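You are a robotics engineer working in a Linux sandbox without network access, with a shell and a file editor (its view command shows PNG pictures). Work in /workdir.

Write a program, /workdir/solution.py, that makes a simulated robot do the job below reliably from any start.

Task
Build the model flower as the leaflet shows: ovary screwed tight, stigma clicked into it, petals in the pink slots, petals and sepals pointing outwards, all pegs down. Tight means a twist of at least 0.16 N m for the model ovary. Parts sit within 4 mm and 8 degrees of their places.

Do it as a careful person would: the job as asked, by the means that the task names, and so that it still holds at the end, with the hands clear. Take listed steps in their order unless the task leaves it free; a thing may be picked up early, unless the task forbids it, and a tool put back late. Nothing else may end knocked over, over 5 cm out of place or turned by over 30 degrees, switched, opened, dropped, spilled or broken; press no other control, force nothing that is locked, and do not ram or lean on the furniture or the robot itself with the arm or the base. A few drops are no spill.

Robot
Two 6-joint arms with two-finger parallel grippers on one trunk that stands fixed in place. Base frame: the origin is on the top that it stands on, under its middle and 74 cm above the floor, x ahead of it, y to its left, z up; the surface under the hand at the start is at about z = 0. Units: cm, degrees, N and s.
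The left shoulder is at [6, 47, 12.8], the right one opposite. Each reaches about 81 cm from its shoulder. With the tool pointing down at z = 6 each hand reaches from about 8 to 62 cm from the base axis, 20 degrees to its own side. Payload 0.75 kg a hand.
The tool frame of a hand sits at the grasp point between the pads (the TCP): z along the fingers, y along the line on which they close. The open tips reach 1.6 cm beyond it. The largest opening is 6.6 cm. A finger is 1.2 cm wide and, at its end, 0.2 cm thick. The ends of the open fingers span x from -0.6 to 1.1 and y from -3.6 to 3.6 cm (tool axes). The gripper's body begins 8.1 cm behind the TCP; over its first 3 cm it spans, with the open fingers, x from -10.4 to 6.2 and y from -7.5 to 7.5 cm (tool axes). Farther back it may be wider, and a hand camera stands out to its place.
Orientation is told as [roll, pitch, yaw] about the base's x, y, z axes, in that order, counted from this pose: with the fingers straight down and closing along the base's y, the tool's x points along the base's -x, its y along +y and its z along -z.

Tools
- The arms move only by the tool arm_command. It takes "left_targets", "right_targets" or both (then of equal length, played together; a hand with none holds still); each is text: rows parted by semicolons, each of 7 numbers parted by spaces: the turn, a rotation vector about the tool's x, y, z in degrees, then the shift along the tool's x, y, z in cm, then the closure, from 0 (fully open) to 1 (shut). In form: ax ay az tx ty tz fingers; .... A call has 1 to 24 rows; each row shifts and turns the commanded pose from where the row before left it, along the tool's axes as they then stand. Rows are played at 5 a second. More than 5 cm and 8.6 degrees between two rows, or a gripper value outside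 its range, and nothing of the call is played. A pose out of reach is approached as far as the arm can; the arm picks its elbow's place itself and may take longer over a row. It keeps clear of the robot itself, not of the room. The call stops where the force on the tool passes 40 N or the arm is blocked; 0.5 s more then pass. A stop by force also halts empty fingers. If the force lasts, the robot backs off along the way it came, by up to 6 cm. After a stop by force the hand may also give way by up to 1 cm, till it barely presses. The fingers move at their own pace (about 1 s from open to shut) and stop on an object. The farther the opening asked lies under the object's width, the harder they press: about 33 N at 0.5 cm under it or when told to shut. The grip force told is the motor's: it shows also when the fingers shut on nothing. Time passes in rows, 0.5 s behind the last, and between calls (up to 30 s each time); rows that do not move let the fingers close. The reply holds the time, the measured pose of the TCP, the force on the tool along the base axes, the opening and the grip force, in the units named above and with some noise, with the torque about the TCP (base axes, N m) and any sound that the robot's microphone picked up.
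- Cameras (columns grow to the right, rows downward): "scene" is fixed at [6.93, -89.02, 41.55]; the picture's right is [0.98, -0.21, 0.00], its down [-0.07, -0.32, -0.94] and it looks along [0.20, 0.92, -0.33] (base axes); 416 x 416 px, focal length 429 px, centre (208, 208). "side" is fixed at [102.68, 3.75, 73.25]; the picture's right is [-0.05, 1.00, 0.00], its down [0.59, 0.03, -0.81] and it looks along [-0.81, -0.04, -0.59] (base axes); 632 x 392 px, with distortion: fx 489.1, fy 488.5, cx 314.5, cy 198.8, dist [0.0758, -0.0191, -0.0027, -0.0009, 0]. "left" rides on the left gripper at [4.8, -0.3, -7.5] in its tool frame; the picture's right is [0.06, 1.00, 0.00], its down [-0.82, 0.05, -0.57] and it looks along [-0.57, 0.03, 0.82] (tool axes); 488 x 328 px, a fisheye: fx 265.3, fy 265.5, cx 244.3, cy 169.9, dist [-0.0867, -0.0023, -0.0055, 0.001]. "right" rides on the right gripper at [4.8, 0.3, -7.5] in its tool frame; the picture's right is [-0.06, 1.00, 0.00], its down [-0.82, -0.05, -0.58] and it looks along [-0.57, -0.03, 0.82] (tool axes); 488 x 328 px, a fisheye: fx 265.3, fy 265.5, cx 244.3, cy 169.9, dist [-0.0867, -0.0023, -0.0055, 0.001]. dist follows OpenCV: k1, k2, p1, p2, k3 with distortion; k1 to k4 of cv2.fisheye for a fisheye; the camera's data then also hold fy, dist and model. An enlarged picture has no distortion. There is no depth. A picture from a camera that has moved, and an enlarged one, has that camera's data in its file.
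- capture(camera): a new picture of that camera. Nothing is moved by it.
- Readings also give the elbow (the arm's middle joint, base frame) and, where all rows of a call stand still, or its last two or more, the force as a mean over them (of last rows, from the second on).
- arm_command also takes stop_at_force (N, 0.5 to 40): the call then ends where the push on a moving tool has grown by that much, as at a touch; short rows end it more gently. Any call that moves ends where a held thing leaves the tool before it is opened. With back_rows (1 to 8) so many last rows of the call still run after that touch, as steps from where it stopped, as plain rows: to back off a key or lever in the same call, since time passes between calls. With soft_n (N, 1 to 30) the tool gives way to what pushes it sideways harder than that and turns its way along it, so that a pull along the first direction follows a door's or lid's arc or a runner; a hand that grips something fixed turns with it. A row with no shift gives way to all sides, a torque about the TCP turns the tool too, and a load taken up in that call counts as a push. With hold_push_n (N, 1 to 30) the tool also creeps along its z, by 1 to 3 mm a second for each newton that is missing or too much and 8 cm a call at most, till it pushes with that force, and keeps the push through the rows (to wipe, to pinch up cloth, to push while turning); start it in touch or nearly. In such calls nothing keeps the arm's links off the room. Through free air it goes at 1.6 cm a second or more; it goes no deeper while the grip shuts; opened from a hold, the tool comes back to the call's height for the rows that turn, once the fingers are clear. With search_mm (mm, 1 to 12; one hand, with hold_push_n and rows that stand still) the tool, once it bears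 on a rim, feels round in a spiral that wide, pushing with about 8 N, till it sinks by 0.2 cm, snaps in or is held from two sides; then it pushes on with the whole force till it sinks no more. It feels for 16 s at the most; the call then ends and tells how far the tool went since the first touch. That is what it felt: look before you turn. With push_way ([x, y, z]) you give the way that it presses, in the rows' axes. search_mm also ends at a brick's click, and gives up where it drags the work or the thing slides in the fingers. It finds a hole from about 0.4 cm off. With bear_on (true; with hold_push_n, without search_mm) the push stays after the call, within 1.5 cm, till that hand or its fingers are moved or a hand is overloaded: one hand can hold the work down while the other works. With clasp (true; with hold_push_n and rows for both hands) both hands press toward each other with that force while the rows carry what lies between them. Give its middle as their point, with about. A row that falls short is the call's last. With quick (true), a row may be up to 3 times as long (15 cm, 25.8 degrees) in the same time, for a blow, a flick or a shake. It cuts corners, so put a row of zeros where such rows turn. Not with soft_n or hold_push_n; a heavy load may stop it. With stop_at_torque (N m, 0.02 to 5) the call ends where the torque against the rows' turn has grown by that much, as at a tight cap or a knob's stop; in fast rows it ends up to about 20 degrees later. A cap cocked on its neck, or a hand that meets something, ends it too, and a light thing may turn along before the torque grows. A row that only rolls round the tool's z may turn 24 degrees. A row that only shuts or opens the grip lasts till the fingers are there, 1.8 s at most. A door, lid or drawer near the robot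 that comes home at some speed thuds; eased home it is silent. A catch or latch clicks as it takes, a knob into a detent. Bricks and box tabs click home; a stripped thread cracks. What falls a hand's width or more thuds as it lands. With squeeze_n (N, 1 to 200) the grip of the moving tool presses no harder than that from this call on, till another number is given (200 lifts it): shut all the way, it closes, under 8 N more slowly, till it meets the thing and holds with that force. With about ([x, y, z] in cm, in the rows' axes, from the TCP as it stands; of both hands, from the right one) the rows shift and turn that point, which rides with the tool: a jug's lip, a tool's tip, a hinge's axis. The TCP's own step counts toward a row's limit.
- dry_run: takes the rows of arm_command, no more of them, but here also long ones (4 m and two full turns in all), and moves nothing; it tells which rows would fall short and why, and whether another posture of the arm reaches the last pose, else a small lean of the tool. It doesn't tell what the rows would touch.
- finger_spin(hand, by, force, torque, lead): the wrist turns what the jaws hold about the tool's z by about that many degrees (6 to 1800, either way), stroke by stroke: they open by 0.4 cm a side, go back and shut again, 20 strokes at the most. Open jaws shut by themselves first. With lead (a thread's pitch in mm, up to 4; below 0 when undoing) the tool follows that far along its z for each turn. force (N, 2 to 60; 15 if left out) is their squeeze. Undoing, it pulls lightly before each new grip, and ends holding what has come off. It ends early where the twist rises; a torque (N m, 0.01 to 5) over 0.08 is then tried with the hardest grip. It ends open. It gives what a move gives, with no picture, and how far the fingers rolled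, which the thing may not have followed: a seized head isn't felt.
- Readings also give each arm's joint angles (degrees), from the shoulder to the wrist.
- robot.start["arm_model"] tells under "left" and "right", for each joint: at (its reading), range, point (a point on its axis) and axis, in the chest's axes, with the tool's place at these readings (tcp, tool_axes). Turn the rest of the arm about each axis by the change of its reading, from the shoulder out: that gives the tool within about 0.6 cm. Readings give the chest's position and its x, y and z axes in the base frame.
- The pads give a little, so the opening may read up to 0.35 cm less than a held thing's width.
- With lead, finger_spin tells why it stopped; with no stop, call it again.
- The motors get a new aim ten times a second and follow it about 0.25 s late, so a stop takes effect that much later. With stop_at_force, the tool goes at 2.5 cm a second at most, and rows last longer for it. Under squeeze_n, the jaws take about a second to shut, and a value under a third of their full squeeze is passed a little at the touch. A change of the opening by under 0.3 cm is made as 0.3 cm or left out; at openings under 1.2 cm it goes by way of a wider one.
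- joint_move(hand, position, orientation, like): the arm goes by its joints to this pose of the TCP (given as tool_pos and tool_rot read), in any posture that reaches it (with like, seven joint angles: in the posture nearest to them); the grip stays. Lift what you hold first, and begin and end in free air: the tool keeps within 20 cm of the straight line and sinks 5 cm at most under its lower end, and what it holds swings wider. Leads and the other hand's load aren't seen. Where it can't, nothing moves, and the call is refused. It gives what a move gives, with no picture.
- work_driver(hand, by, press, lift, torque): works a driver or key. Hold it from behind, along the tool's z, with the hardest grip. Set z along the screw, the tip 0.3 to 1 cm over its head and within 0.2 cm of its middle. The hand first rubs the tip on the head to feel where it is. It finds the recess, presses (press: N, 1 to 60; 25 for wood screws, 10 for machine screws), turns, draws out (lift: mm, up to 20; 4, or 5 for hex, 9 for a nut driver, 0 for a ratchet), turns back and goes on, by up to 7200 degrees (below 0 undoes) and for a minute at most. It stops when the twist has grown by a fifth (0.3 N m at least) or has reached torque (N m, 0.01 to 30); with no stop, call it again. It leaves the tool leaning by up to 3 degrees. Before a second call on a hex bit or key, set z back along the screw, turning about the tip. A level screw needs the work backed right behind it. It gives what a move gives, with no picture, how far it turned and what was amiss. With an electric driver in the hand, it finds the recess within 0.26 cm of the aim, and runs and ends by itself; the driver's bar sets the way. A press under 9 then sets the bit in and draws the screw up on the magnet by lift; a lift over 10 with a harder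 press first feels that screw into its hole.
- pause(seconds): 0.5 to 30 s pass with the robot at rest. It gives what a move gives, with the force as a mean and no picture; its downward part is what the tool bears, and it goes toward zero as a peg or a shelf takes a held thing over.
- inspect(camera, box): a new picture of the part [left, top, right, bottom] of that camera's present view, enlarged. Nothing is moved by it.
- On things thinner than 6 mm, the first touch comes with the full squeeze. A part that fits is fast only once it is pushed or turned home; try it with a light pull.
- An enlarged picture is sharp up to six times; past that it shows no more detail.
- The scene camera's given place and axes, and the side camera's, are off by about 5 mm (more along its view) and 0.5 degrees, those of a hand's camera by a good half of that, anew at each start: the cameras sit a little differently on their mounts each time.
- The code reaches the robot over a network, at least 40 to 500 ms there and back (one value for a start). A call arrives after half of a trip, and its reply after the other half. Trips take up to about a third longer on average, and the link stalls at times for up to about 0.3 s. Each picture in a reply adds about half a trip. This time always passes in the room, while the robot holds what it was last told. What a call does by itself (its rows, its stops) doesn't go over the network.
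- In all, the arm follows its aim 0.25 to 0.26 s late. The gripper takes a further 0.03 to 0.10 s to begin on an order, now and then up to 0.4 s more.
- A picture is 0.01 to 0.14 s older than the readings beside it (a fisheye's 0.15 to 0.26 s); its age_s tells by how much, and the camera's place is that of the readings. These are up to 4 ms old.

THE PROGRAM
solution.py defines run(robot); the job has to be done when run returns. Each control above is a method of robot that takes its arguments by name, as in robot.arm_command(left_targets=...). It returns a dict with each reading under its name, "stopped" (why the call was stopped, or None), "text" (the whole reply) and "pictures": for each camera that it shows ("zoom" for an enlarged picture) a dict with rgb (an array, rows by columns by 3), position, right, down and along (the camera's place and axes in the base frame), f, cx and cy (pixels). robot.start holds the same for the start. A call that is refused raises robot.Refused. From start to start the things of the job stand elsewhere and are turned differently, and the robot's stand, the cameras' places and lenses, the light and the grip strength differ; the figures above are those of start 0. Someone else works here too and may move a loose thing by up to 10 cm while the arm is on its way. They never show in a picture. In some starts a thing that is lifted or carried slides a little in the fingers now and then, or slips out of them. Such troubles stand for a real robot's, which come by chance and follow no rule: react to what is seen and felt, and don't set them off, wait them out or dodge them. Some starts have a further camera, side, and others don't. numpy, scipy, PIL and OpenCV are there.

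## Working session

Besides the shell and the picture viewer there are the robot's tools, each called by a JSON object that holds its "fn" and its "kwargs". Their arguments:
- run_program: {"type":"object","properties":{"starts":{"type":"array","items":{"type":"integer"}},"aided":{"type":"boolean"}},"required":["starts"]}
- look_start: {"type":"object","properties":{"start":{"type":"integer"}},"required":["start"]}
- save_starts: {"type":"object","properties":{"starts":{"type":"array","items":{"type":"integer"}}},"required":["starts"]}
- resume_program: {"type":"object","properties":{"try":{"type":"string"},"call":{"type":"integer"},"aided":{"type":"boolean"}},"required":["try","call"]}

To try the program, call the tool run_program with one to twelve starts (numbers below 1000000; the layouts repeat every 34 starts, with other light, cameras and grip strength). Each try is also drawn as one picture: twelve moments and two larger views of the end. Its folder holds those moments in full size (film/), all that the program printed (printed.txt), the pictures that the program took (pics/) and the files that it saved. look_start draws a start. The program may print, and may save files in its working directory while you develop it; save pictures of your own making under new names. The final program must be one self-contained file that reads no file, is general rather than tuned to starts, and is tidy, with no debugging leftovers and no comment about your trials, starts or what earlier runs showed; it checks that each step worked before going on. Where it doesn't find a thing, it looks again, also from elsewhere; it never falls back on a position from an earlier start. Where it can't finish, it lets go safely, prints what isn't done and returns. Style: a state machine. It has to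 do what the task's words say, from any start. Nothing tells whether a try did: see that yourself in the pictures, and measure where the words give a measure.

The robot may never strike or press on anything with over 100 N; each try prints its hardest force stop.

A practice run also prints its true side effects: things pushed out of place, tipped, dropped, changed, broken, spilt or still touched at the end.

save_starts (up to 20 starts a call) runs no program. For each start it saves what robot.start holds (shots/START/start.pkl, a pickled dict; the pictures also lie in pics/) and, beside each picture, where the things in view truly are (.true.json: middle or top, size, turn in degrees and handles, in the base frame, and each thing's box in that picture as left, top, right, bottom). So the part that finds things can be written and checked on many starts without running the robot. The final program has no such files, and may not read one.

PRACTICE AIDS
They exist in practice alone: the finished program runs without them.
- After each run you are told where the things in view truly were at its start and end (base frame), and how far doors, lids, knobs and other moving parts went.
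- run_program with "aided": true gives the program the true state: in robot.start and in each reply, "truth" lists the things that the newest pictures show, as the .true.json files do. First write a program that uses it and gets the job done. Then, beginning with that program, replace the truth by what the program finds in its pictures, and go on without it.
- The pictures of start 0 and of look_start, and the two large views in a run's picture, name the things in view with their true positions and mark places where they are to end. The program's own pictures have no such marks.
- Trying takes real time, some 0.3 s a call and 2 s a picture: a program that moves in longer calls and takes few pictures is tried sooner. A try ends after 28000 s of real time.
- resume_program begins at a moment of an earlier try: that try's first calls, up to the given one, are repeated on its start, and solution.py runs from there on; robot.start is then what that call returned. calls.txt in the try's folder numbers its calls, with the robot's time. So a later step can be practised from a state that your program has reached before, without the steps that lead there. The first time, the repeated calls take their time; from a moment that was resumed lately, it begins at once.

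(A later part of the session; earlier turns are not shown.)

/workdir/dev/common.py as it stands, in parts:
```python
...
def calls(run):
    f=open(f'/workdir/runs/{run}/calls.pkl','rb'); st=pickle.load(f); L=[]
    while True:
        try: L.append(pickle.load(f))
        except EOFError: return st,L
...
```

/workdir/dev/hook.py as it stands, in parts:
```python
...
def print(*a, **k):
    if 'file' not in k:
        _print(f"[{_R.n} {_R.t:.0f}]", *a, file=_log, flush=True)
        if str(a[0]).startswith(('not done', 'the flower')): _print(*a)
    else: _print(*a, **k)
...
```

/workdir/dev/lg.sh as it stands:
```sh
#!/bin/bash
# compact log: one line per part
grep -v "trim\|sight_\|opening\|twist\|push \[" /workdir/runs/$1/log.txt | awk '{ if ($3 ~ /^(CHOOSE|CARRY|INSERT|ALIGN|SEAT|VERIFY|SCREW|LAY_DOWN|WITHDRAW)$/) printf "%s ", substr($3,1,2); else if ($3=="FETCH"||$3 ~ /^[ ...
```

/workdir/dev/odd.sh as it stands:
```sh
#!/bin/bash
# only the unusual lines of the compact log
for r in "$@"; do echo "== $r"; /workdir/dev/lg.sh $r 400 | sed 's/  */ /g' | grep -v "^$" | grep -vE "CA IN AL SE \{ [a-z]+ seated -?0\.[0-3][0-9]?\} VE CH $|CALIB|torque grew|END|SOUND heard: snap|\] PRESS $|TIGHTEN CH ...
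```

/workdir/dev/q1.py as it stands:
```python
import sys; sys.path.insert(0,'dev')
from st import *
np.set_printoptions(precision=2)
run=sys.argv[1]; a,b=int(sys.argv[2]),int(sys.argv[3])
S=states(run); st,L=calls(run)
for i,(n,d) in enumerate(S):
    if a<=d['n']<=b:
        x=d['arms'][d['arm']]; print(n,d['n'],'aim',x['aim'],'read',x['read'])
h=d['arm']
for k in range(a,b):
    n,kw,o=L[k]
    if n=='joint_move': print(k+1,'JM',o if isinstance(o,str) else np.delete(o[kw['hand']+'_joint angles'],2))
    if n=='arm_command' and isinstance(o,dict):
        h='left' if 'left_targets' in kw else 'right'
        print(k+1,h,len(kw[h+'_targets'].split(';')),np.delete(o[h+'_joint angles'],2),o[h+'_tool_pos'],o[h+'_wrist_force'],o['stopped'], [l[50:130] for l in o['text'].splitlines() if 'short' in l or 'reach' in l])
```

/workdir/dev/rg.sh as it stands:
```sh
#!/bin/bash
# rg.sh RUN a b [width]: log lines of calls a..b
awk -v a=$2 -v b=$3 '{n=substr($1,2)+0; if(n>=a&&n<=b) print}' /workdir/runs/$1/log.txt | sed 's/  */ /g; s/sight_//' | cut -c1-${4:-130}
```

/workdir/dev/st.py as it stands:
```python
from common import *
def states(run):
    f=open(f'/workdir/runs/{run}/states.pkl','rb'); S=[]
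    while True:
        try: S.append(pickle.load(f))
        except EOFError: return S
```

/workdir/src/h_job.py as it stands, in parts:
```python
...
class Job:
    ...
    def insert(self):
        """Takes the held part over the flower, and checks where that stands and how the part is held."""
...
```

{"fn": "run_program", "kwargs": {"starts": [68,72,76,79,81,83,84,91,92,93,96,101]}}

```text
start 68: the program ran to its end; ended at 1182 s after 632 calls; force stops 0; side effects: none; picture: runs/027_start68/film.png
truly, at the start (base frame, cm): flower model stand middle [39.6, -4.7, 6.3], turned -78.0 degrees; model petal middle [23.1, 39.8, 1.4], turned 166.0 degrees; model sepal middle [26.1, -21.5, 2.0], turned -90.0 degrees; model stamen middle [41.5, -21.5, 4.8], turned -90.0 degrees; model petal middle [26.9, 26.7, 2.8], turned -85.0 degrees; model sepal middle [26.1, -26.5, 2.0], turned -90.0 degrees; model stamen middle [41.5, -26.5, 4.8], turned -90.0 degrees; model petal middle [27.6, 18.1, 2.8], turned -85.0 degrees; model sepal middle [23.1, -31.8, 1.9], turned -87.0 degrees; model stamen middle [41.5, -31.5, 4.8], turned -90.0 degrees; model petal middle [35.6, 39.2, 1.4], turned 146.0 degrees; model sepal middle [26.1, -36.5, 2.0], turned -90.0 degrees; model stamen middle [41.5, -36.5, 4.8], turned -90.0 degrees; model petal middle [37.8, 27.7, 2.8], turned -85.0 degrees; model sepal middle [26.1, -41.5, 2.0], turned -90.0 degrees; model stamen middle [41.5, -41.5, 4.8], turned -90.0 degrees
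truly, at the end (base frame, cm): flower model stand middle [39.6, -4.7, 6.3], turned -78.0 degrees; model petal middle [48.4, -2.9, 12.2], turned -78.0 degrees; model sepal middle [35.5, 2.5, 11.4], turned 30.0 degrees; model stamen middle [36.4, -5.4, 14.2], turned 87.0 degrees; model petal middle [33.6, -11.3, 12.2], turned 138.0 degrees; model sepal middle [45.2, 1.4, 11.4], turned -42.0 degrees; model stamen middle [39.3, -8.0, 14.2], turned -172.0 degrees; model petal middle [40.6, 4.2, 12.2], turned -6.0 degrees; model sepal middle [31.5, -6.3, 11.4], turned 102.0 degrees; model stamen middle [41.8, -2.3, 14.2], turned -70.0 degrees; model petal middle [44.0, -12.5, 12.2], turned -150.0 degrees; model sepal middle [47.2, -8.1, 11.4], turned -114.0 degrees; model stamen middle [42.6, -6.0, 14.2], turned 141.0 degrees; model petal middle [31.5, -1.0, 12.2], turned 66.0 degrees; model sepal middle [38.7, -12.9, 11.4], turned 174.0 degrees; model stamen middle [38.0, -1.8, 14.2], turned 15.0 degrees
the flower is built
t 1182.1 calls 632 pics 154

start 72: the program ran to its end; ended at 754 s after 514 calls; force stops 0; side effects: none; picture: runs/027_start72/film.png
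truly, at the start (base frame, cm): flower model stand middle [32.1, -1.8, 6.3], turned -165.0 degrees; model petal middle [21.2, 31.9, 1.4], turned -87.0 degrees; model sepal middle [26.0, -19.8, 2.0], turned -89.0 degrees; model stamen middle [41.5, -19.5, 4.8], turned -89.0 degrees; model petal middle [28.1, 23.9, 2.8], turned -81.0 degrees; model sepal middle [26.1, -24.8, 2.0], turned -89.0 degrees; model stamen middle [41.5, -24.5, 4.8], turned -89.0 degrees; model petal middle [29.4, 15.4, 2.8], turned -81.0 degrees; model sepal middle [12.7, -25.8, 0.9], turned -21.0 degrees; model stamen middle [41.6, -29.5, 4.8], turned -89.0 degrees; model petal middle [37.6, 34.0, 2.8], turned -81.0 degrees; model sepal middle [26.3, -34.8, 2.0], turned -89.0 degrees; model stamen middle [41.7, -34.5, 4.8], turned -89.0 degrees; model petal middle [38.9, 25.6, 2.8], turned -81.0 degrees; model sepal middle [22.9, -41.4, 1.9], turned -111.0 degrees; model stamen middle [41.8, -39.5, 4.8], turned -89.0 degrees
truly, at the end (base frame, cm): flower model stand middle [32.2, -1.3, 6.3], turned -180.0 degrees; model petal middle [32.2, -10.2, 12.2], turned -180.0 degrees; model sepal middle [40.0, 1.3, 11.4], turned -72.0 degrees; model stamen middle [29.0, -0.3, 14.2], turned -107.0 degrees; model petal middle [37.4, 5.9, 12.2], turned -36.0 degrees; model sepal middle [24.3, 1.3, 11.4], turned 72.0 degrees; model stamen middle [30.2, -4.0, 14.2], turned -169.0 degrees; model petal middle [40.6, -4.1, 12.2], turned -108.0 degrees; model sepal middle [32.1, 7.0, 11.4], turned 0.0 degrees; model stamen middle [34.1, -4.0, 14.2], turned 127.0 degrees; model petal middle [26.9, 5.9, 12.2], turned 36.0 degrees; model sepal middle [37.1, -8.0, 11.4], turned -144.0 degrees; model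 stamen middle [35.3, -0.3, 14.2], turned 20.0 degrees; model petal middle [23.7, -4.1, 12.2], turned 108.0 degrees; model sepal middle [27.3, -8.0, 11.4], turned 144.0 degrees; model stamen middle [32.1, 2.0, 14.2], turned 77.0 degrees
the flower is built
t 754.1 calls 514 pics 130

start 76: the program ran to its end; ended at 721 s after 528 calls; force stops 0; side effects: none; picture: runs/027_start76/film.png
truly, at the start (base frame, cm): flower model stand middle [33.8, -2.3, 6.3], turned -22.0 degrees; model petal middle [23.0, 41.7, 1.4], turned -55.0 degrees; model sepal middle [29.0, -20.9, 2.0], turned -93.0 degrees; model stamen middle [44.4, -21.7, 4.8], turned -93.0 degrees; model petal middle [27.2, 29.3, 2.8], turned -92.0 degrees; model sepal middle [28.7, -25.9, 2.0], turned -93.0 degrees; model stamen middle [44.1, -26.7, 4.8], turned -93.0 degrees; model petal middle [26.8, 20.7, 2.8], turned -92.0 degrees; model sepal middle [11.3, -29.8, 0.9], turned -47.0 degrees; model stamen middle [43.8, -31.7, 4.8], turned -93.0 degrees; model petal middle [38.5, 37.4, 2.8], turned -92.0 degrees; model sepal middle [28.2, -35.9, 2.0], turned -93.0 degrees; model stamen middle [43.6, -36.7, 4.8], turned -93.0 degrees; model petal middle [38.2, 28.8, 2.8], turned -92.0 degrees; model sepal middle [27.9, -40.9, 2.0], turned -93.0 degrees; model stamen middle [43.3, -41.7, 4.8], turned -93.0 degrees
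truly, at the end (base frame, cm): flower model stand middle [33.8, -2.3, 6.3], turned -22.0 degrees; model petal middle [26.2, -7.0, 12.2], turned 122.0 degrees; model sepal middle [40.9, 2.1, 11.4], turned -58.0 degrees; model stamen middle [36.7, -0.6, 14.2], turned 146.0 degrees; model petal middle [36.0, -11.0, 12.2], turned -166.0 degrees; model sepal middle [30.7, -10.0, 11.4], turned 158.0 degrees; model stamen middle [30.5, -2.1, 14.2], turned 171.0 degrees; model petal middle [37.2, 6.0, 12.2], turned -22.0 degrees; model sepal middle [31.8, 5.7, 11.4], turned 14.0 degrees; model stamen middle [36.3, -4.4, 14.2], turned -74.0 degrees; model petal middle [42.7, -3.0, 12.2], turned -94.0 degrees; model sepal middle [25.6, -1.7, 11.4], turned 86.0 degrees; model stamen middle [32.6, -5.4, 14.2], turned -56.0 degrees; model petal middle [27.0, 3.4, 12.2], turned 50.0 degrees; model sepal middle [40.2, -7.6, 11.4], turned -130.0 degrees; model stamen middle [33.0, 0.9, 14.2], turned -169.0 degrees
the flower is built
t 721.4 calls 528 pics 129

start 79: the program ran to its end; ended at 802 s after 585 calls; force stops 0; side effects: none; picture: runs/027_start79/film.png
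truly, at the start (base frame, cm): flower model stand middle [29.1, 2.2, 6.3], turned 9.0 degrees; model petal middle [24.5, 42.5, 2.8], turned -99.0 degrees; model sepal middle [21.1, -16.5, 2.0], turned -90.0 degrees; model stamen middle [36.5, -16.5, 4.8], turned -90.0 degrees; model petal middle [23.1, 34.1, 2.8], turned -99.0 degrees; model sepal middle [21.1, -21.5, 2.0], turned -90.0 degrees; model stamen middle [36.5, -21.5, 4.8], turned -90.0 degrees; model petal middle [21.7, 25.6, 2.8], turned -99.0 degrees; model sepal middle [8.2, -26.1, 0.9], turned -154.0 degrees; model stamen middle [36.5, -26.5, 4.8], turned -90.0 degrees; model petal middle [35.3, 40.8, 2.8], turned -99.0 degrees; model sepal middle [21.1, -31.5, 2.0], turned -90.0 degrees; model stamen middle [36.5, -31.5, 4.8], turned -90.0 degrees; model petal middle [33.9, 32.3, 2.8], turned -99.0 degrees; model sepal middle [21.1, -36.5, 2.0], turned -90.0 degrees; model stamen middle [36.5, -36.5, 4.8], turned -90.0 degrees
truly, at the end (base frame, cm): flower model stand middle [29.1, 2.2, 6.3], turned 9.0 degrees; model petal middle [27.6, 11.0, 12.2], turned 9.0 degrees; model sepal middle [37.3, 1.0, 11.4], turned -99.0 degrees; model stamen middle [26.1, 0.7, 14.2], turned 27.0 degrees; model petal middle [25.1, -5.8, 12.2], turned 153.0 degrees; model sepal middle [23.2, 8.0, 11.4], turned 45.0 degrees; model stamen middle [29.6, -1.1, 14.2], turned 114.0 degrees; model petal middle [20.2, 3.5, 12.2], turned 81.0 degrees; model sepal middle [32.8, 9.6, 11.4], turned -27.0 degrees; model stamen middle [32.4, 1.7, 14.2], turned -131.0 degrees; model petal middle [35.4, -4.1, 12.2], turned -135.0 degrees; model sepal middle [30.4, -6.0, 11.4], turned -171.0 degrees; model stamen middle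 [26.7, 4.5, 14.2], turned 119.0 degrees; model petal middle [37.0, 6.3, 12.2], turned -63.0 degrees; model sepal middle [21.7, -1.6, 11.4], turned 117.0 degrees; model stamen middle [30.6, 5.1, 14.2], turned 74.0 degrees
the flower is built
t 802.1 calls 585 pics 149

start 81: the program ran to its end; ended at 833 s after 499 calls; force stops 0; side effects: none; picture: runs/027_start81/film.png
truly, at the start (base frame, cm): flower model stand middle [28.1, 1.9, 6.3], turned -150.0 degrees; model petal middle [22.2, 45.8, 1.4], turned -150.0 degrees; model sepal middle [21.1, -16.5, 2.0], turned -90.0 degrees; model stamen middle [36.5, -16.5, 4.8], turned -90.0 degrees; model petal middle [24.2, 32.7, 2.8], turned -90.0 degrees; model sepal middle [21.1, -21.5, 2.0], turned -90.0 degrees; model stamen middle [36.5, -21.5, 4.8], turned -90.0 degrees; model petal middle [24.2, 24.1, 2.8], turned -90.0 degrees; model sepal middle [4.4, -21.6, 0.9], turned 0.0 degrees; model stamen middle [36.5, -26.5, 4.8], turned -90.0 degrees; model petal middle [35.2, 41.3, 2.8], turned -90.0 degrees; model sepal middle [21.1, -31.5, 2.0], turned -90.0 degrees; model stamen middle [36.5, -31.5, 4.8], turned -90.0 degrees; model petal middle [35.2, 32.7, 2.8], turned -90.0 degrees; model sepal middle [21.1, -36.5, 2.0], turned -90.0 degrees; model stamen middle [36.5, -36.5, 4.8], turned -90.0 degrees
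truly, at the end (base frame, cm): flower model stand middle [28.1, 1.9, 6.3], turned -150.0 degrees; model petal middle [36.8, 3.8, 12.2], turned -78.0 degrees; model sepal middle [24.0, 9.1, 11.4], turned 30.0 degrees; model stamen middle [31.1, 0.6, 14.2], turned 36.0 degrees; model petal middle [29.0, 10.8, 12.2], turned -6.0 degrees; model sepal middle [20.0, 0.3, 11.4], turned 102.0 degrees; model stamen middle [30.3, 4.4, 14.2], turned -162.0 degrees; model petal middle [32.5, -5.8, 12.2], turned -150.0 degrees; model sepal middle [33.6, 8.1, 11.4], turned -42.0 degrees; model stamen middle [36.4, -26.6, 4.8], turned -90.0 degrees; model petal middle [19.9, 5.6, 12.2], turned 66.0 degrees; model sepal middle [35.7, -1.5, 11.4], turned -114.0 degrees; model stamen middle [36.5, -31.6, 4.8], turned -90.0 degrees; model petal middle [22.1, -4.7, 12.2], turned 138.0 degrees; model sepal middle [27.2, -6.3, 11.4], turned 174.0 degrees; model stamen middle [36.5, -36.6, 4.8], turned -90.0 degrees
not done: 3 stamen not fitted
t 832.4 calls 499 pics 109

start 83: the program ran to its end; ended at 707 s after 491 calls; force stops 0; side effects: none; picture: runs/027_start83/film.png
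truly, at the start (base frame, cm): flower model stand middle [27.6, -3.3, 6.3], turned 85.0 degrees; model petal middle [21.3, 37.9, 1.4], turned -91.0 degrees; model sepal middle [27.5, -21.1, 2.0], turned -93.0 degrees; model stamen middle [42.9, -21.9, 4.8], turned -93.0 degrees; model petal middle [27.4, 29.8, 2.8], turned -88.0 degrees; model sepal middle [27.2, -26.1, 2.0], turned -93.0 degrees; model stamen middle [42.6, -26.9, 4.8], turned -93.0 degrees; model petal middle [27.3, 18.2, 1.4], turned 26.0 degrees; model sepal middle [27.0, -31.1, 2.0], turned -93.0 degrees; model stamen middle [42.4, -31.9, 4.8], turned -93.0 degrees; model petal middle [38.1, 38.7, 2.8], turned -88.0 degrees; model sepal middle [26.7, -36.1, 2.0], turned -93.0 degrees; model stamen middle [42.1, -36.9, 4.8], turned -93.0 degrees; model petal middle [38.4, 30.2, 2.8], turned -88.0 degrees; model sepal middle [26.5, -41.1, 2.0], turned -93.0 degrees; model stamen middle [41.9, -41.9, 4.8], turned -93.0 degrees
truly, at the end (base frame, cm): flower model stand middle [27.6, -3.3, 6.3], turned 85.0 degrees; model petal middle [35.3, 1.3, 12.2], turned -59.0 degrees; model sepal middle [30.8, 4.4, 11.4], turned -23.0 degrees; model stamen middle [28.4, -6.5, 14.2], turned -35.0 degrees; model petal middle [18.7, -2.5, 12.2], turned 85.0 degrees; model sepal middle [35.9, -4.0, 11.4], turned -95.0 degrees; model stamen middle [24.8, -5.0, 14.2], turned -17.0 degrees; model petal middle [25.5, 5.4, 12.2], turned 13.0 degrees; model sepal middle [20.5, -7.5, 11.4], turned 121.0 degrees; model stamen middle [28.9, -0.2, 14.2], turned -159.0 degrees; model petal middle [24.1, -11.5, 12.2], turned 157.0 degrees; model sepal middle [21.3, 2.2, 11.4], turned 49.0 degrees; model stamen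 middle [25.1, -1.1, 14.2], turned 1.0 degrees; model petal middle [34.3, -9.1, 12.2], turned -131.0 degrees; model sepal middle [29.5, -11.3, 11.4], turned -167.0 degrees; model stamen middle [30.9, -3.5, 14.2], turned -157.0 degrees
the flower is built
t 707.0 calls 491 pics 129

start 84: the program ran to its end; ended at 830 s after 502 calls; force stops 0; side effects: none; picture: runs/027_start84/film.png
truly, at the start (base frame, cm): flower model stand middle [28.2, 6.7, 6.3], turned 126.0 degrees; model petal middle [23.6, 42.9, 2.8], turned -88.0 degrees; model sepal middle [17.7, -13.8, 1.9], turned -96.0 degrees; model stamen middle [36.5, -16.5, 4.8], turned -90.0 degrees; model petal middle [23.8, 34.3, 2.8], turned -88.0 degrees; model sepal middle [21.1, -21.5, 2.0], turned -90.0 degrees; model stamen middle [36.5, -21.5, 4.8], turned -90.0 degrees; model petal middle [24.1, 25.7, 2.8], turned -88.0 degrees; model sepal middle [10.0, -22.6, 0.9], turned -58.0 degrees; model stamen middle [36.5, -26.5, 4.8], turned -90.0 degrees; model petal middle [34.6, 43.2, 2.8], turned -88.0 degrees; model sepal middle [21.1, -31.5, 2.0], turned -90.0 degrees; model stamen middle [36.5, -31.5, 4.8], turned -90.0 degrees; model petal middle [34.8, 34.6, 2.8], turned -88.0 degrees; model sepal middle [21.1, -36.5, 2.0], turned -90.0 degrees; model stamen middle [36.5, -36.5, 4.8], turned -90.0 degrees
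truly, at the end (base frame, cm): flower model stand middle [28.2, 6.7, 6.3], turned 126.0 degrees; model petal middle [37.1, 6.7, 12.2], turned -90.0 degrees; model sepal middle [25.6, 14.5, 11.4], turned 18.0 degrees; model stamen middle [24.9, 6.7, 14.2], turned 31.0 degrees; model petal middle [31.0, -1.8, 12.2], turned -162.0 degrees; model sepal middle [34.9, 1.8, 11.4], turned -126.0 degrees; model stamen middle [30.9, 4.7, 14.2], turned -171.0 degrees; model petal middle [30.9, 15.2, 12.2], turned -18.0 degrees; model sepal middle [34.9, 11.6, 11.4], turned -54.0 degrees; model stamen middle [27.2, 3.5, 14.2], turned -138.0 degrees; model petal middle [21.0, 1.4, 12.2], turned 126.0 degrees; model sepal middle [25.7, -1.2, 11.4], turned 162.0 degrees; model stamen middle [27.1, 9.8, 14.2], turned 77.0 degrees; model petal middle [20.9, 11.8, 12.2], turned 54.0 degrees; model sepal middle [19.9, 6.6, 11.4], turned 90.0 degrees; model stamen middle [30.8, 8.6, 14.2], turned -173.0 degrees
the flower is built
t 829.8 calls 502 pics 128

start 91: the program ran to its end; ended at 875 s after 550 calls; force stops 0; side effects: none; picture: runs/027_start91/film.png
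truly, at the start (base frame, cm): flower model stand middle [35.8, -3.2, 6.3], turned -53.0 degrees; model petal middle [27.2, 36.7, 2.8], turned -89.0 degrees; model sepal middle [32.0, -18.8, 1.9], turned 165.0 degrees; model stamen middle [43.3, -22.5, 4.8], turned -95.0 degrees; model petal middle [27.3, 28.1, 2.8], turned -89.0 degrees; model sepal middle [27.5, -26.1, 2.0], turned -95.0 degrees; model stamen middle [42.9, -27.4, 4.8], turned -95.0 degrees; model petal middle [27.4, 19.5, 2.8], turned -89.0 degrees; model sepal middle [9.9, -27.1, 0.9], turned -19.0 degrees; model stamen middle [42.5, -32.4, 4.8], turned -95.0 degrees; model petal middle [38.3, 36.8, 2.8], turned -89.0 degrees; model sepal middle [26.7, -36.1, 2.0], turned -95.0 degrees; model stamen middle [42.0, -37.4, 4.8], turned -95.0 degrees; model petal middle [44.5, 27.1, 1.4], turned 78.0 degrees; model sepal middle [26.2, -41.0, 2.0], turned -95.0 degrees; model stamen middle [41.6, -42.4, 4.8], turned -95.0 degrees
truly, at the end (base frame, cm): flower model stand middle [35.8, -3.2, 6.3], turned -53.0 degrees; model petal middle [32.9, 5.2, 12.2], turned 19.0 degrees; model sepal middle [29.1, -8.2, 11.4], turned 127.0 degrees; model stamen middle [33.1, -1.3, 14.2], turned 4.0 degrees; model petal middle [26.8, -3.4, 12.2], turned 91.0 degrees; model sepal middle [38.2, 4.7, 11.4], turned -17.0 degrees; model stamen middle [36.8, -6.3, 14.2], turned 73.0 degrees; model petal middle [33.2, -11.8, 12.2], turned 163.0 degrees; model sepal middle [44.0, -3.1, 11.4], turned -89.0 degrees; model stamen middle [33.1, -5.2, 14.2], turned 17.0 degrees; model petal middle [42.9, 2.1, 12.2], turned -53.0 degrees; model sepal middle [29.0, 1.6, 11.4], turned 55.0 degrees; model stamen middle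 [36.7, -0.1, 14.2], turned 67.0 degrees; model petal middle [43.1, -8.4, 12.2], turned -125.0 degrees; model sepal middle [38.5, -11.1, 11.4], turned -161.0 degrees; model stamen middle [39.1, -3.2, 14.2], turned 71.0 degrees
the flower is built
t 874.4 calls 550 pics 138

start 92: the program ran to its end; ended at 882 s after 601 calls; force stops 0; side effects: none; picture: runs/027_start92/film.png
truly, at the start (base frame, cm): flower model stand middle [26.9, 1.5, 6.3], turned 127.0 degrees; model petal middle [19.9, 42.0, 0.5], turned 149.0 degrees; model sepal middle [26.1, -21.5, 2.0], turned -90.0 degrees; model stamen middle [41.5, -21.5, 4.8], turned -90.0 degrees; model petal middle [28.7, 29.7, 2.8], turned -87.0 degrees; model sepal middle [26.1, -26.5, 2.0], turned -90.0 degrees; model stamen middle [41.5, -26.5, 4.8], turned -90.0 degrees; model petal middle [29.2, 21.1, 2.8], turned -87.0 degrees; model sepal middle [26.1, -31.5, 2.0], turned -90.0 degrees; model stamen middle [41.5, -31.5, 4.8], turned -90.0 degrees; model petal middle [39.2, 38.9, 2.8], turned -87.0 degrees; model sepal middle [26.1, -36.5, 2.0], turned -90.0 degrees; model stamen middle [41.5, -36.5, 4.8], turned -90.0 degrees; model petal middle [39.7, 30.3, 2.8], turned -87.0 degrees; model sepal middle [26.1, -41.5, 2.0], turned -90.0 degrees; model stamen middle [41.5, -41.5, 4.8], turned -90.0 degrees
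truly, at the end (base frame, cm): flower model stand middle [26.9, 1.5, 6.3], turned 127.0 degrees; model petal middle [29.8, -6.9, 12.2], turned -161.0 degrees; model sepal middle [24.5, -6.4, 11.4], turned 163.0 degrees; model stamen middle [23.6, 1.5, 14.2], turned -105.0 degrees; model petal middle [35.8, 1.7, 12.2], turned -89.0 degrees; model sepal middle [24.3, 9.4, 11.4], turned 19.0 degrees; model stamen middle [29.6, -0.3, 14.2], turned 129.0 degrees; model petal middle [19.7, -3.8, 12.2], turned 127.0 degrees; model sepal middle [33.5, 6.5, 11.4], turned -53.0 degrees; model stamen middle [25.8, 4.7, 14.2], turned 94.0 degrees; model petal middle [19.6, 6.7, 12.2], turned 55.0 degrees; model sepal middle [18.6, 1.4, 11.4], turned 91.0 degrees; model stamen middle [25.9, -1.6, 14.2], turned -48.0 degrees; model petal middle [29.6, 10.1, 12.2], turned -17.0 degrees; model sepal middle [33.7, -3.2, 11.4], turned -125.0 degrees; model stamen middle [29.5, 3.5, 14.2], turned 111.0 degrees
the flower is built
t 881.6 calls 601 pics 143

start 93: the program ran to its end; ended at 848 s after 550 calls; force stops 0; side effects: none; picture: runs/027_start93/film.png
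truly, at the start (base frame, cm): flower model stand middle [33.4, 4.9, 6.3], turned -1.0 degrees; model petal middle [24.6, 40.1, 2.8], turned -83.0 degrees; model sepal middle [26.7, -17.8, 2.0], turned -85.0 degrees; model stamen middle [42.0, -16.5, 4.8], turned -85.0 degrees; model petal middle [25.7, 31.5, 2.8], turned -83.0 degrees; model sepal middle [36.7, -13.9, 1.8], turned 152.0 degrees; model stamen middle [42.4, -21.5, 4.8], turned -85.0 degrees; model petal middle [28.1, 20.7, 1.4], turned -28.0 degrees; model sepal middle [20.1, -26.0, 1.6], turned -49.0 degrees; model stamen middle [42.8, -26.5, 4.8], turned -85.0 degrees; model petal middle [35.5, 41.4, 2.8], turned -83.0 degrees; model sepal middle [11.9, -26.2, 0.9], turned -113.0 degrees; model stamen middle [43.2, -31.5, 4.8], turned -85.0 degrees; model petal middle [36.6, 32.9, 2.8], turned -83.0 degrees; model sepal middle [28.3, -37.7, 2.0], turned -85.0 degrees; model stamen middle [43.7, -36.5, 4.8], turned -85.0 degrees
truly, at the end (base frame, cm): flower model stand middle [33.4, 4.9, 6.3], turned -1.0 degrees; model petal middle [33.6, 13.8, 12.2], turned -1.0 degrees; model sepal middle [28.7, 11.7, 11.4], turned 35.0 degrees; model stamen middle [33.3, 1.6, 14.2], turned 67.0 degrees; model petal middle [38.5, -2.5, 12.2], turned -145.0 degrees; model sepal middle [25.5, 2.6, 11.4], turned 107.0 degrees; model stamen middle [31.5, 7.6, 14.2], turned 146.0 degrees; model petal middle [42.0, 7.5, 12.2], turned -73.0 degrees; model sepal middle [41.2, 2.1, 11.4], turned -109.0 degrees; model stamen middle [36.5, 3.8, 14.2], turned 77.0 degrees; model petal middle [25.0, 7.9, 12.2], turned 71.0 degrees; model sepal middle [38.5, 11.5, 11.4], turned -37.0 degrees; model stamen middle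 [35.4, 7.5, 14.2], turned -128.0 degrees; model petal middle [28.0, -2.2, 12.2], turned 143.0 degrees; model sepal middle [33.2, -3.4, 11.4], turned 179.0 degrees; model stamen middle [30.3, 4.0, 14.2], turned 66.0 degrees
the flower is built
t 848.1 calls 550 pics 144

start 96: the program ran to its end; ended at 838 s after 493 calls; force stops 0; side effects: none; picture: runs/027_start96/film.png
truly, at the start (base frame, cm): flower model stand middle [30.3, 0.2, 6.3], turned 104.0 degrees; model petal middle [23.3, 37.6, 2.8], turned -89.0 degrees; model sepal middle [32.5, -14.4, 1.2], turned -90.0 degrees; model stamen middle [43.8, -22.8, 4.8], turned -97.0 degrees; model petal middle [23.5, 29.0, 2.8], turned -89.0 degrees; model sepal middle [25.5, -17.9, 1.9], turned -73.0 degrees; model stamen middle [43.2, -27.8, 4.8], turned -97.0 degrees; model petal middle [23.8, 20.4, 2.8], turned -89.0 degrees; model sepal middle [27.3, -31.0, 2.0], turned -97.0 degrees; model stamen middle [42.6, -32.8, 4.8], turned -97.0 degrees; model petal middle [38.7, 40.8, 1.4], turned -157.0 degrees; model sepal middle [12.4, -26.7, 0.9], turned 47.0 degrees; model stamen middle [42.1, -37.7, 4.8], turned -97.0 degrees; model petal middle [39.8, 25.7, 1.4], turned 116.0 degrees; model sepal middle [35.2, -43.7, 1.9], turned 1.0 degrees; model stamen middle [41.5, -42.7, 4.8], turned -97.0 degrees
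truly, at the end (base frame, cm): flower model stand middle [30.3, 0.2, 6.3], turned 104.0 degrees; model petal middle [21.7, -2.0, 12.2], turned 104.0 degrees; model sepal middle [25.0, -6.2, 11.4], turned 140.0 degrees; model stamen middle [27.3, 1.4, 14.2], turned 17.0 degrees; model petal middle [25.6, 7.8, 12.2], turned 32.0 degrees; model sepal middle [38.4, 2.2, 11.4], turned -76.0 degrees; model stamen middle [28.2, -2.3, 14.2], turned 149.0 degrees; model petal middle [36.1, 7.0, 12.2], turned -40.0 degrees; model sepal middle [22.6, 3.3, 11.4], turned 68.0 degrees; model stamen middle [33.5, 1.0, 14.2], turned 66.0 degrees; model petal middle [38.6, -3.2, 12.2], turned -112.0 degrees; model sepal middle [30.9, 8.4, 11.4], turned -4.0 degrees; model stamen middle [32.1, -2.6, 14.2], turned 174.0 degrees; model petal middle [29.7, -8.7, 12.2], turned 176.0 degrees; model sepal middle [34.7, -6.8, 11.4], turned -148.0 degrees; model stamen middle [30.6, 3.5, 14.2], turned 93.0 degrees
the flower is built
t 837.5 calls 493 pics 128

start 101: the program ran to its end; ended at 948 s after 623 calls; force stops 0; side effects: none; picture: runs/027_start101/film.png
truly, at the start (base frame, cm): flower model stand middle [33.8, 6.9, 6.3], turned -47.0 degrees; model petal middle [23.9, 48.2, 0.5], turned 81.0 degrees; model sepal middle [26.3, -13.6, 2.0], turned -88.0 degrees; model stamen middle [41.7, -13.2, 4.8], turned -88.0 degrees; model petal middle [27.4, 33.5, 2.8], turned -90.0 degrees; model sepal middle [26.4, -18.6, 2.0], turned -88.0 degrees; model stamen middle [41.8, -18.2, 4.8], turned -88.0 degrees; model petal middle [27.4, 24.9, 2.8], turned -90.0 degrees; model sepal middle [26.6, -23.6, 2.0], turned -88.0 degrees; model stamen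 middle [42.0, -23.2, 4.8], turned -88.0 degrees; model petal middle [38.4, 42.1, 2.8], turned -90.0 degrees; model sepal middle [15.8, -23.8, 0.9], turned -170.0 degrees; model stamen middle [42.1, -28.2, 4.8], turned -88.0 degrees; model petal middle [38.4, 33.5, 2.8], turned -90.0 degrees; model sepal middle [27.3, -35.6, 2.0], turned -5.0 degrees; model stamen middle [42.3, -33.2, 4.8], turned -88.0 degrees
truly, at the end (base frame, cm): flower model stand middle [33.8, 6.9, 6.3], turned -48.0 degrees; model petal middle [30.1, 15.0, 12.2], turned 24.0 degrees; model sepal middle [42.0, 7.8, 11.4], turned -84.0 degrees; model stamen middle [31.3, 4.6, 14.2], turned -92.0 degrees; model petal middle [40.4, 12.9, 12.2], turned -48.0 degrees; model sepal middle [37.2, -0.7, 11.4], turned -156.0 degrees; model stamen middle [35.1, 3.9, 14.2], turned 9.0 degrees; model petal middle [41.5, 2.4, 12.2], turned -120.0 degrees; model sepal middle [26.6, 11.0, 11.4], turned 60.0 degrees; model stamen middle [37.1, 7.2, 14.2], turned -127.0 degrees; model petal middle [24.9, 5.9, 12.2], turned 96.0 degrees; model sepal middle [27.7, 1.3, 11.4], turned 132.0 degrees; model stamen middle [30.9, 8.5, 14.2], turned -111.0 degrees; model petal middle [32.0, -1.9, 12.2], turned 168.0 degrees; model sepal middle [10.2, 10.8, 1.5], turned 37.0 degrees; model stamen middle [34.5, 10.1, 14.2], turned 5.0 degrees
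not done: 1 sepal not fitted
t 947.6 calls 623 pics 171
```

```bash
cd /workdir; dev/odd.sh 027_start81 027_start101 | cut -c1-200
```

```text
== 027_start81
[30 51] SURVEY { cpu 21.23} { missing {} boards 2 leaflet True} CH 
[51 92] FETCH ovary [35.7 11.1 2. ] [ 0.9 -0. -0.4] left 0/105 7.14 RELAY CA LA CH 
[64 131] FETCH ovary [11.6 19.8 1.8] [ 1. 0. -0.] left 0/50 1.87 CA IN AL SE { ovary seated 0.35} VE CH SC SC SC SC 
[119 249] FETCH sepal [ 20.9 -16.5 1.9] [-0.1 -0. 1. ] right 0/10 0.18 CA IN AL SE { sepal seated 0.4} VE CH 
[250 453] FETCH petal [22.3 45.9 1.5] [-0.3 -0. 1. ] left -180/20 1.24 { interrupted: out of reach} 
[253 460] RECOVER CH 
[315 561] FETCH petal [22.2 46.1 1.4] [-0.3 0. 1. ] left 0/10 1.75 { interrupted: out of reach} 
[318 568] RECOVER CH 
[320 571] FETCH petal [22.1 46.1 1.4] [-0.3 0. 1. ] left 0/10 4.8 { interrupted: out of reach} 
[324 576] RECOVER CH 
[326 580] FETCH petal [22.1 46. 1.4] [-0.3 0. 1. ] left -180/20 5.54 { interrupted: out of reach} 
[330 587] RECOVER CH 
[357 631] FETCH stigma [ 29.8 -26.4 3.7] [-0. -0. 1.] right 0/10 0.08 CA IN AL SE { stigma seated 0.68} VE CH 
[442 760] FETCH stamen [ 36.5 -31.6 4.8] [ 0. -0. 1.] right 0/10 0.46 
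[443 765] STOPPED stopped in row 9 (right hand): the arm was blocked; the commanded pose is now the measured one { interrupted: stopped in row 9 (right hand): the arm was blocked; the commanded pose i
[443 765] RECOVER { interrupted: out of reach} 
[445 767] RECOVER { interrupted: out of reach} 
[447 770] RECOVER CH 
[449 773] FETCH stamen [ 36.5 -31.6 4.8] [ 0. -0. 1.] right 0/10 0.46 
[451 778] STOPPED stopped in row 9 (right hand): the arm was blocked; the commanded pose is now the measured one { interrupted: stopped in row 9 (right hand): the arm was blocked; the commanded pose i
[451 778] RECOVER { interrupted: out of reach} 
[453 780] RECOVER { interrupted: out of reach} 
[455 783] RECOVER { interrupted: out of reach} 
[457 785] RECOVER { interrupted: out of reach} 
[459 787] RECOVER { interrupted: out of reach} 
[461 789] RECOVER { interrupted: out of reach} 
[463 792] RECOVER { interrupted: out of reach} 
[465 794] RECOVER { interrupted: out of reach} 
[467 796] RECOVER { interrupted: out of reach} 
[469 798] RECOVER { interrupted: out of reach} 
[471 800] RECOVER { interrupted: out of reach} 
[473 802] RECOVER { interrupted: out of reach} 
[475 804] RECOVER { interrupted: out of reach} 
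[477 806] RECOVER { interrupted: out of reach} 
[479 808] RECOVER { interrupted: out of reach} 
[481 811] RECOVER { interrupted: out of reach} 
[483 813] RECOVER { interrupted: out of reach} 
[485 815] RECOVER { interrupted: out of reach} 
[487 817] RECOVER { interrupted: out of reach} 
[489 819] RECOVER { interrupted: out of reach} 
[491 821] RECOVER { interrupted: out of reach} 
[493 823] RECOVER { interrupted: out of reach} 
[495 826] RECOVER { interrupted: out of reach} 
[497 828] FINISH { not done: 3 stamen not fitted} { fitted ({'sepal': 5, 'petal': 5, 'stamen': 2, 'ovary': 1, 'stigma': 1}) loose [('stamen', ([ 36.4, -26.5, 4.8])), ('stamen', ([ 36.5, -36.6, 4.8])),
== 027_start101
[30 42] SURVEY { cpu 21.55} { missing {} boards 2 leaflet True} CH 
[51 78] FETCH ovary [44.5 21.6 3.9] [ 1. -0. -0.] left 0/90 6.92 RELAY CA LA CH 
[64 114] FETCH ovary [21.8 -3.5 1.8] [ 1. 0. -0.] right 0/50 1.95 CH 
[67 120] FETCH ovary [21.4 -3.6 1.9] [ 1. 0. -0.1] right 0/50 2.02 CA IN IN 
[77 138] GIVE_BACK LA CH 
[83 149] FETCH ovary [16. 0.1 2.8] [0. 0. 1.] left 0/0 0.3 
[86 155] SURVEY { missing {} boards 2 leaflet True} CH 
[96 167] FETCH ovary [17.1 2.6 2.3] [ 0. -0. 1.] left 0/0 0.0 CA IN AL SE { ovary seated 0.45} VE CH SC SC SC SC 
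[154 277] FETCH sepal [ 26.9 -14.1 2. ] [-0. -0.1 1. ] left -90/20 0.94 CA IN AL SE { sepal seated 1.1} WI IN AL SE { sepal seated -0.06} VE CH 
[189 318] FETCH sepal [ 28. -36.2 2.1] [0.1 0. 1. ] right 0/10 0.16 
[192 324] SURVEY { missing {} boards 2 leaflet True} CH 
[263 422] FETCH sepal [ 25.8 -44.8 1.5] [ 0.2 -1. -0. ] right -90/90 16.25 RELAY CA LA CH 
[275 444] FETCH sepal [ 16.3 -16.4 1.5] [ 0.2 -1. 0. ] right -90/40 10.05 RELAY CA LA CH 
[292 470] FETCH sepal [10.5 12.3 1. ] [-0.3 -0. 0.9] left 0/10 0.08 
[295 476] SURVEY { missing {} boards 2 leaflet True} CH 
[306 489] SURVEY { missing {} boards 2 leaflet True} CH 
[316 505] SURVEY { missing {} boards 2 leaflet True} CH 
[326 521] SURVEY { missing {} boards 2 leaflet True} CH 
[336 537] SURVEY { missing {} boards 2 leaflet True} CH 
[440 684] FETCH stigma [ 13.8 -32.1 0.8] [1. 0. 0.] right 0/105 7.58 RELAY CA LA CH 
[493 761] FETCH stamen [ 42.5 -13.6 4.8] [-0. -0. 1.] right 0/20 0.35 CA IN AL SE { stamen seated 0.53} VE CH 
[579 872] FETCH stamen [ 43. -33.8 4.8] [ 0. -0. 1.] right 0/50 11.46 RELAY CA LA CH 
[611 925] INSPECT { fitted ({'petal': 5, 'stamen': 5, 'sepal': 4, 'ovary': 1, 'stigma': 1}) loose [('sepal', ([10.8, 10. , 1.5]))]} CH 
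[622 942] FINISH { not done: 1 sepal not fitted} { fitted ({'petal': 5, 'stamen': 5, 'sepal': 4, 'ovary': 1, 'stigma': 1}) loose [('sepal', ([10.8, 10. , 1.5]))]} 
```

```bash
cd /workdir; python dev/q1.py 027_start81 440 456 | cut -c1-220; python - <<'E'
import sys; sys.path.insert(0,'/workdir/dev')
from st import *
st,L=calls('027_start81')
for n in (443,444,445,447,450,451,253,318):
    c=L[n-1]; print(n,c[0],{k:(v if len(str(v))<90 else len(v.split(';'))) for k,v in c[1].items()}); t=c[2]['text'] if isinstance(c[2],dict) else c[2]; print('   ',[l for l in t.splitlines() if 'reach' in l or 'stop' in l or 'short' in l][:3])
E
```

```text
verify 441 aim [ 62.81  29.75  43.48   4.49  84.75 -11.89] read [ 63.3  53.3   1.3   4.4 109.5 -10.2]
choose 442 aim [ 62.81  29.75  43.48   4.49  84.75 -11.89] read [ 63.3  53.3   1.3   4.4 109.5 -10.2]
fetch 442 aim [ 62.81  29.75  43.48   4.49  84.75 -11.89] read [ 63.3  53.3   1.3   4.4 109.5 -10.2]
recover 443 aim [  23.33   57.51    2.7    13.32  125.55 -100.5 ] read [  23.5   60.1    2.    13.2  126.4 -100.3]
recover 445 aim [  23.33   57.51    2.6    13.22  125.75 -100.5 ] read [  23.5   60.1    1.9   13.1  126.6 -100.3]
recover 447 aim [  23.33   57.11    3.3    13.02  125.05 -100.5 ] read [  23.5   59.7    2.6   12.9  125.9 -100.3]
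choose 449 aim [  23.33   51.67    4.3    13.02  124.35 -100.6 ] read [  23.5   53.4    2.6   13.   125.5 -100.5]
fetch 449 aim [  23.33   51.67    4.3    13.02  124.35 -100.6 ] read [  23.5   53.4    2.6   13.   125.5 -100.5]
recover 451 aim [  22.13   51.1     2.5    14.12  125.95 -101.7 ] read [  22.3   53.6    1.8   14.   126.8 -101.5]
recover 453 aim [  22.13   51.1     2.5    13.82  125.95 -101.7 ] read [  22.3   53.6    1.8   13.7  126.8 -101.5]
recover 455 aim [  22.13   51.1     2.4    14.02  125.95 -101.7 ] read [  22.3   53.6    1.7   13.9  126.8 -101.5]
441 right 9 [ 63.3  53.3   1.3   4.4 109.5 -10.2] [30.56, 5.04, 24.19] [-1.8, -4.4, -5.3] None []
443 right 9 [  23.5   60.1    2.    13.2  126.4 -100.3] [52.54, -22.78, 17.25] [-4.7, -2.3, -2.7] stopped in row 9 (right hand): the arm was blocked; the commanded pose is now the measured one []
444 right 1 [  23.5   60.1    1.9   13.1  126.6 -100.3] [52.5, -22.83, 17.33] [-0.3, -0.1, -0.9] None []
445 right 6 [  23.5   60.1    1.9   13.1  126.6 -100.3] [52.5, -22.83, 17.33] [-0.9, -0.1, -1.1] None ['arm can: row 1 (row 1: joint 3, 5 at its end (1 is at the shoulder); short by 1.']
446 right 1 [  23.5   60.1    1.9   13.1  126.7 -100.3] [52.47, -22.83, 17.35] [-1.3, -0.7, -1.1] None []
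447 right 6 [  23.5   59.7    2.6   12.9  125.9 -100.3] [52.62, -22.79, 17.32] [0.9, 0.7, -1.4] None ['arm can: row 1 (row 1: joint 3, 5 at its end (1 is at the shoulder); short by 0.']
448 right 1 [  23.5   59.2    3.6   12.9  125.2 -100.4] [52.73, -22.69, 17.37] [-5.8, -2.2, -4.4] None []
449 right 6 [  23.5   53.4    2.6   13.   125.5 -100.5] [51.98, -23.02, 23.12] [4.3, 0.9, 4.8] None []
450 JM [  23.5   51.3    4.7   12.9  124.3 -100.8]
451 right 9 [  22.3   53.6    1.8   14.   126.8 -101.5] [52.01, -23.9, 23.31] [2.5, 0.9, 2.1] stopped in row 9 (right hand): the arm was blocked; the commanded pose is now the measured one []
452 right 1 [  22.3   53.6    1.8   13.7  126.8 -101.5] [52.05, -23.99, 23.28] [1.9, 1.3, 1.4] None []
453 right 6 [  22.3   53.6    1.8   13.7  126.8 -101.5] [52.05, -23.99, 23.28] [1.9, 1.2, 1.4] None ['arm can: row 1 (row 1: joint 3, 5 at its end (1 is at the shoulder); short by 1.']
454 right 1 [  22.3   53.6    1.8   13.9  126.8 -101.5] [52.03, -23.94, 23.3] [1.9, -0.1, 1.4] None []
455 right 6 [  22.3   53.6    1.7   13.9  126.8 -101.5] [52.03, -23.94, 23.3] [1.2, 0.9, 1.9] None ['arm can: row 1 (row 1: joint 3, 5 at its end (1 is at the shoulder); short by 1.']
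456 right 1 [  22.3   53.6    1.7   13.9  126.8 -101.5] [52.03, -23.94, 23.3] [1.5, 0.6, 1.3] None []
443 arm_command {'right_targets': 9, 'quick': True}
    ['stops so far: 1', 'stopped in row 9 (right hand): the arm was blocked; the commanded pose is now the measured one']
444 arm_command {'right_targets': '0.00000 0.00000 0.00000 0.00000 0.00000 0.00000 0.13030'}
    ['stops so far: 1']
445 arm_command {'right_targets': 6, 'quick': False}
    ['right hand out of reach, approached as far as the arm can: row 1 (row 1: joint 3, 5 at its end (1 is at the shoulder); short by 1.4 cm and 1.0 degrees)', 'stops so far: 1']
447 arm_command {'right_targets': 6, 'quick': False}
    ['right hand out of reach, approached as far as the arm can: row 1 (row 1: joint 3, 5 at its end (1 is at the shoulder); short by 0.8 cm and 0.0 degrees)', 'stops so far: 1']Traceback (most recent call last):
  File "<stdin>", line 5, in <module>
AttributeError: 'list' object has no attribute 'split'
```

```bash
cd /workdir; python dev/q1.py 027_start81 426 441 | cut -c1-200; python - <<'E'
import sys; sys.path.insert(0,'/workdir/dev')
from st import *
st,L=calls('027_start81')
for n in (440,441,253,318,324,330):
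    c=L[n-1]; t=c[2]['text'] if isinstance(c[2],dict) else c[2]; print(n,'   ',[l for l in t.splitlines() if 'reach' in l or 'short' in l][:3])
print(L[440][1])
E
dev/rg.sh 027_start81 426 441
```

```text
seat 436 aim [ 63.47  46.35  18.63   4.07 103.44 -10.47] read [ 63.63  48.36  16.45   4.03 104.82 -10.65]
verify 441 aim [ 62.81  29.75  43.48   4.49  84.75 -11.89] read [ 63.3  53.3   1.3   4.4 109.5 -10.2]
427 right 1 [ 63.7  44.4  24.5   3.7  99.8 -10.9] [30.19, 4.76, 21.35] [0.2, -0.1, 0.4] None []
428 right 1 [ 63.7  44.4  23.9   3.7 100.3 -10.7] [30.18, 4.67, 21.65] [-2.9, -6.0, -3.0] None []
429 right 1 [ 63.7  44.5  23.9   3.8 100.  -10. ] [30.2, 4.8, 21.56] [1.6, 1.7, 2.1] None []
430 right 1 [ 63.7  44.7  23.4   3.7 100.9 -10.8] [30.15, 4.63, 21.58] [-1.3, -3.7, -0.6] None []
431 right 1 [ 63.7  44.7  23.4   3.8 100.6 -10.6] [30.13, 4.72, 21.58] [-0.9, -2.9, -0.1] None []
432 right 1 [ 63.7  45.6  22.2   4.1 101.5 -10.8] [30.07, 4.74, 21.36] [-3.1, -6.3, -2.9] None []
434 right 1 [ 63.6  46.4  20.8   4.  102.5 -11.3] [30.13, 4.73, 21.2] [-0.7, -1.6, -2.5] None []
435 right 1 [ 63.6  47.3  16.5   4.2 104.4 -11. ] [30.08, 4.73, 22.49] [-1.0, -3.8, -1.3] None []
436 right 1 [ 63.6  48.9  15.4   4.  105.4 -10.7] [30.16, 4.75, 21.45] [-1.6, -3.2, -0.7] None []
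437 right 7 [ 63.6  50.3  17.    4.  104.4 -10.5] [30.31, 5.07, 19.29] [-2.8, -2.6, 4.2] None []
438 right 2 [ 63.6  53.5  11.7   4.  107.6 -10.4] [30.28, 5.03, 18.61] [-1.7, -2.4, 9.5] None []
439 right 3 [ 63.6  52.9  11.7   4.1 107.  -10.3] [30.35, 5.12, 19.32] [0.7, 1.1, 2.4] None []
440 right 1 [ 63.6  53.1  11.6   4.1 107.3 -10.3] [30.32, 5.06, 19.16] [-0.3, 0.0, -0.4] None []
441 right 9 [ 63.3  53.3   1.3   4.4 109.5 -10.2] [30.56, 5.04, 24.19] [-1.8, -4.4, -5.3] None []
440     []
441     []
253     ["left hand out of reach, approached as far as the arm can: row 3 (row 3: the arm would meet the robot's body; short by 0.3 cm and 0.0 degrees)"]
318     ["left hand out of reach, approached as far as the arm can: row 3 (row 3: the arm would meet the robot's body; short by 0.4 cm and 0.0 degrees)"]
324     ["left hand out of reach, approached as far as the arm can: row 3 (row 3: the arm would meet the robot's body; short by 0.4 cm and 0.0 degrees)"]
330     ["left hand out of reach, approached as far as the arm can: row 3 (row 3: the arm would meet the robot's body; short by 0.4 cm and 0.0 degrees)"]
{'right_targets': '0.22408 -1.77659 -0.09366 -0.18641 0.00602 -1.29813 0.69697;0.33115 -1.96846 -0.27868 -0.26001 -0.01536 -0.86649 0.69697;0.46433 -2.16020 0.23515 -0.11271 -0.29491 -0.93223 0.69697;0.40707 -2.14353 -0.04982 -0.04312 0.01455 -0.87182 0.69697;0.42727 -2.13286 -0.04694 0.08092 0.03062 -0.83579 0.69697;0.22609 -1.56491 -0.02701 0.12667 0.06554 -0.58845 0.69697;0.12424 -0.57785 -0.01120 0.06513 0.01388 -0.21735 0.69697;0.00000 0.00000 0.00000 0.00000 0.00000 0.00000 0.69697;0.00000 0.00000 0.00000 0.00000 0.00000 0.00000 0.69697', 'quick': False}
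[426 740] held True pic 107 q 0.91 t 0.88 seen 0.80 n1 [ 0. -0. -0.01 -0.08 0.07 0.02]
[426 740] stand True pic 107 q 0.88 t 0.88 seen 0.29 n1 [-0.13 0.02 0.02 0.21 0.09 0.08]
[432 747] trim 6 False [-0.19 -0.05 -0.44 -0.13 0.25 0.14] -> [ 0.13 -0.02 -0.12 0.64 -0.78 -0.06]
[433 747] held True pic 108 q 0.92 t 0.89 seen 0.80 n1 [ 0. -0. -0.01 -0.01 -0.05 0.01]
[433 747] stand True pic 108 q 0.88 t 0.88 seen 0.31 n1 [0.03 0.03 0.03 0.06 0.04 0.13]
[436 752] trim 3 True [ 0.12 0.03 -0.11 0.59 -0.71 -0.06] -> [ 0.03 0.07 -0.2 0.99 -0.74 -0.07]
[436 752] SEAT
[439 756] stamen seated 0.04
[441 760] VERIFY
```

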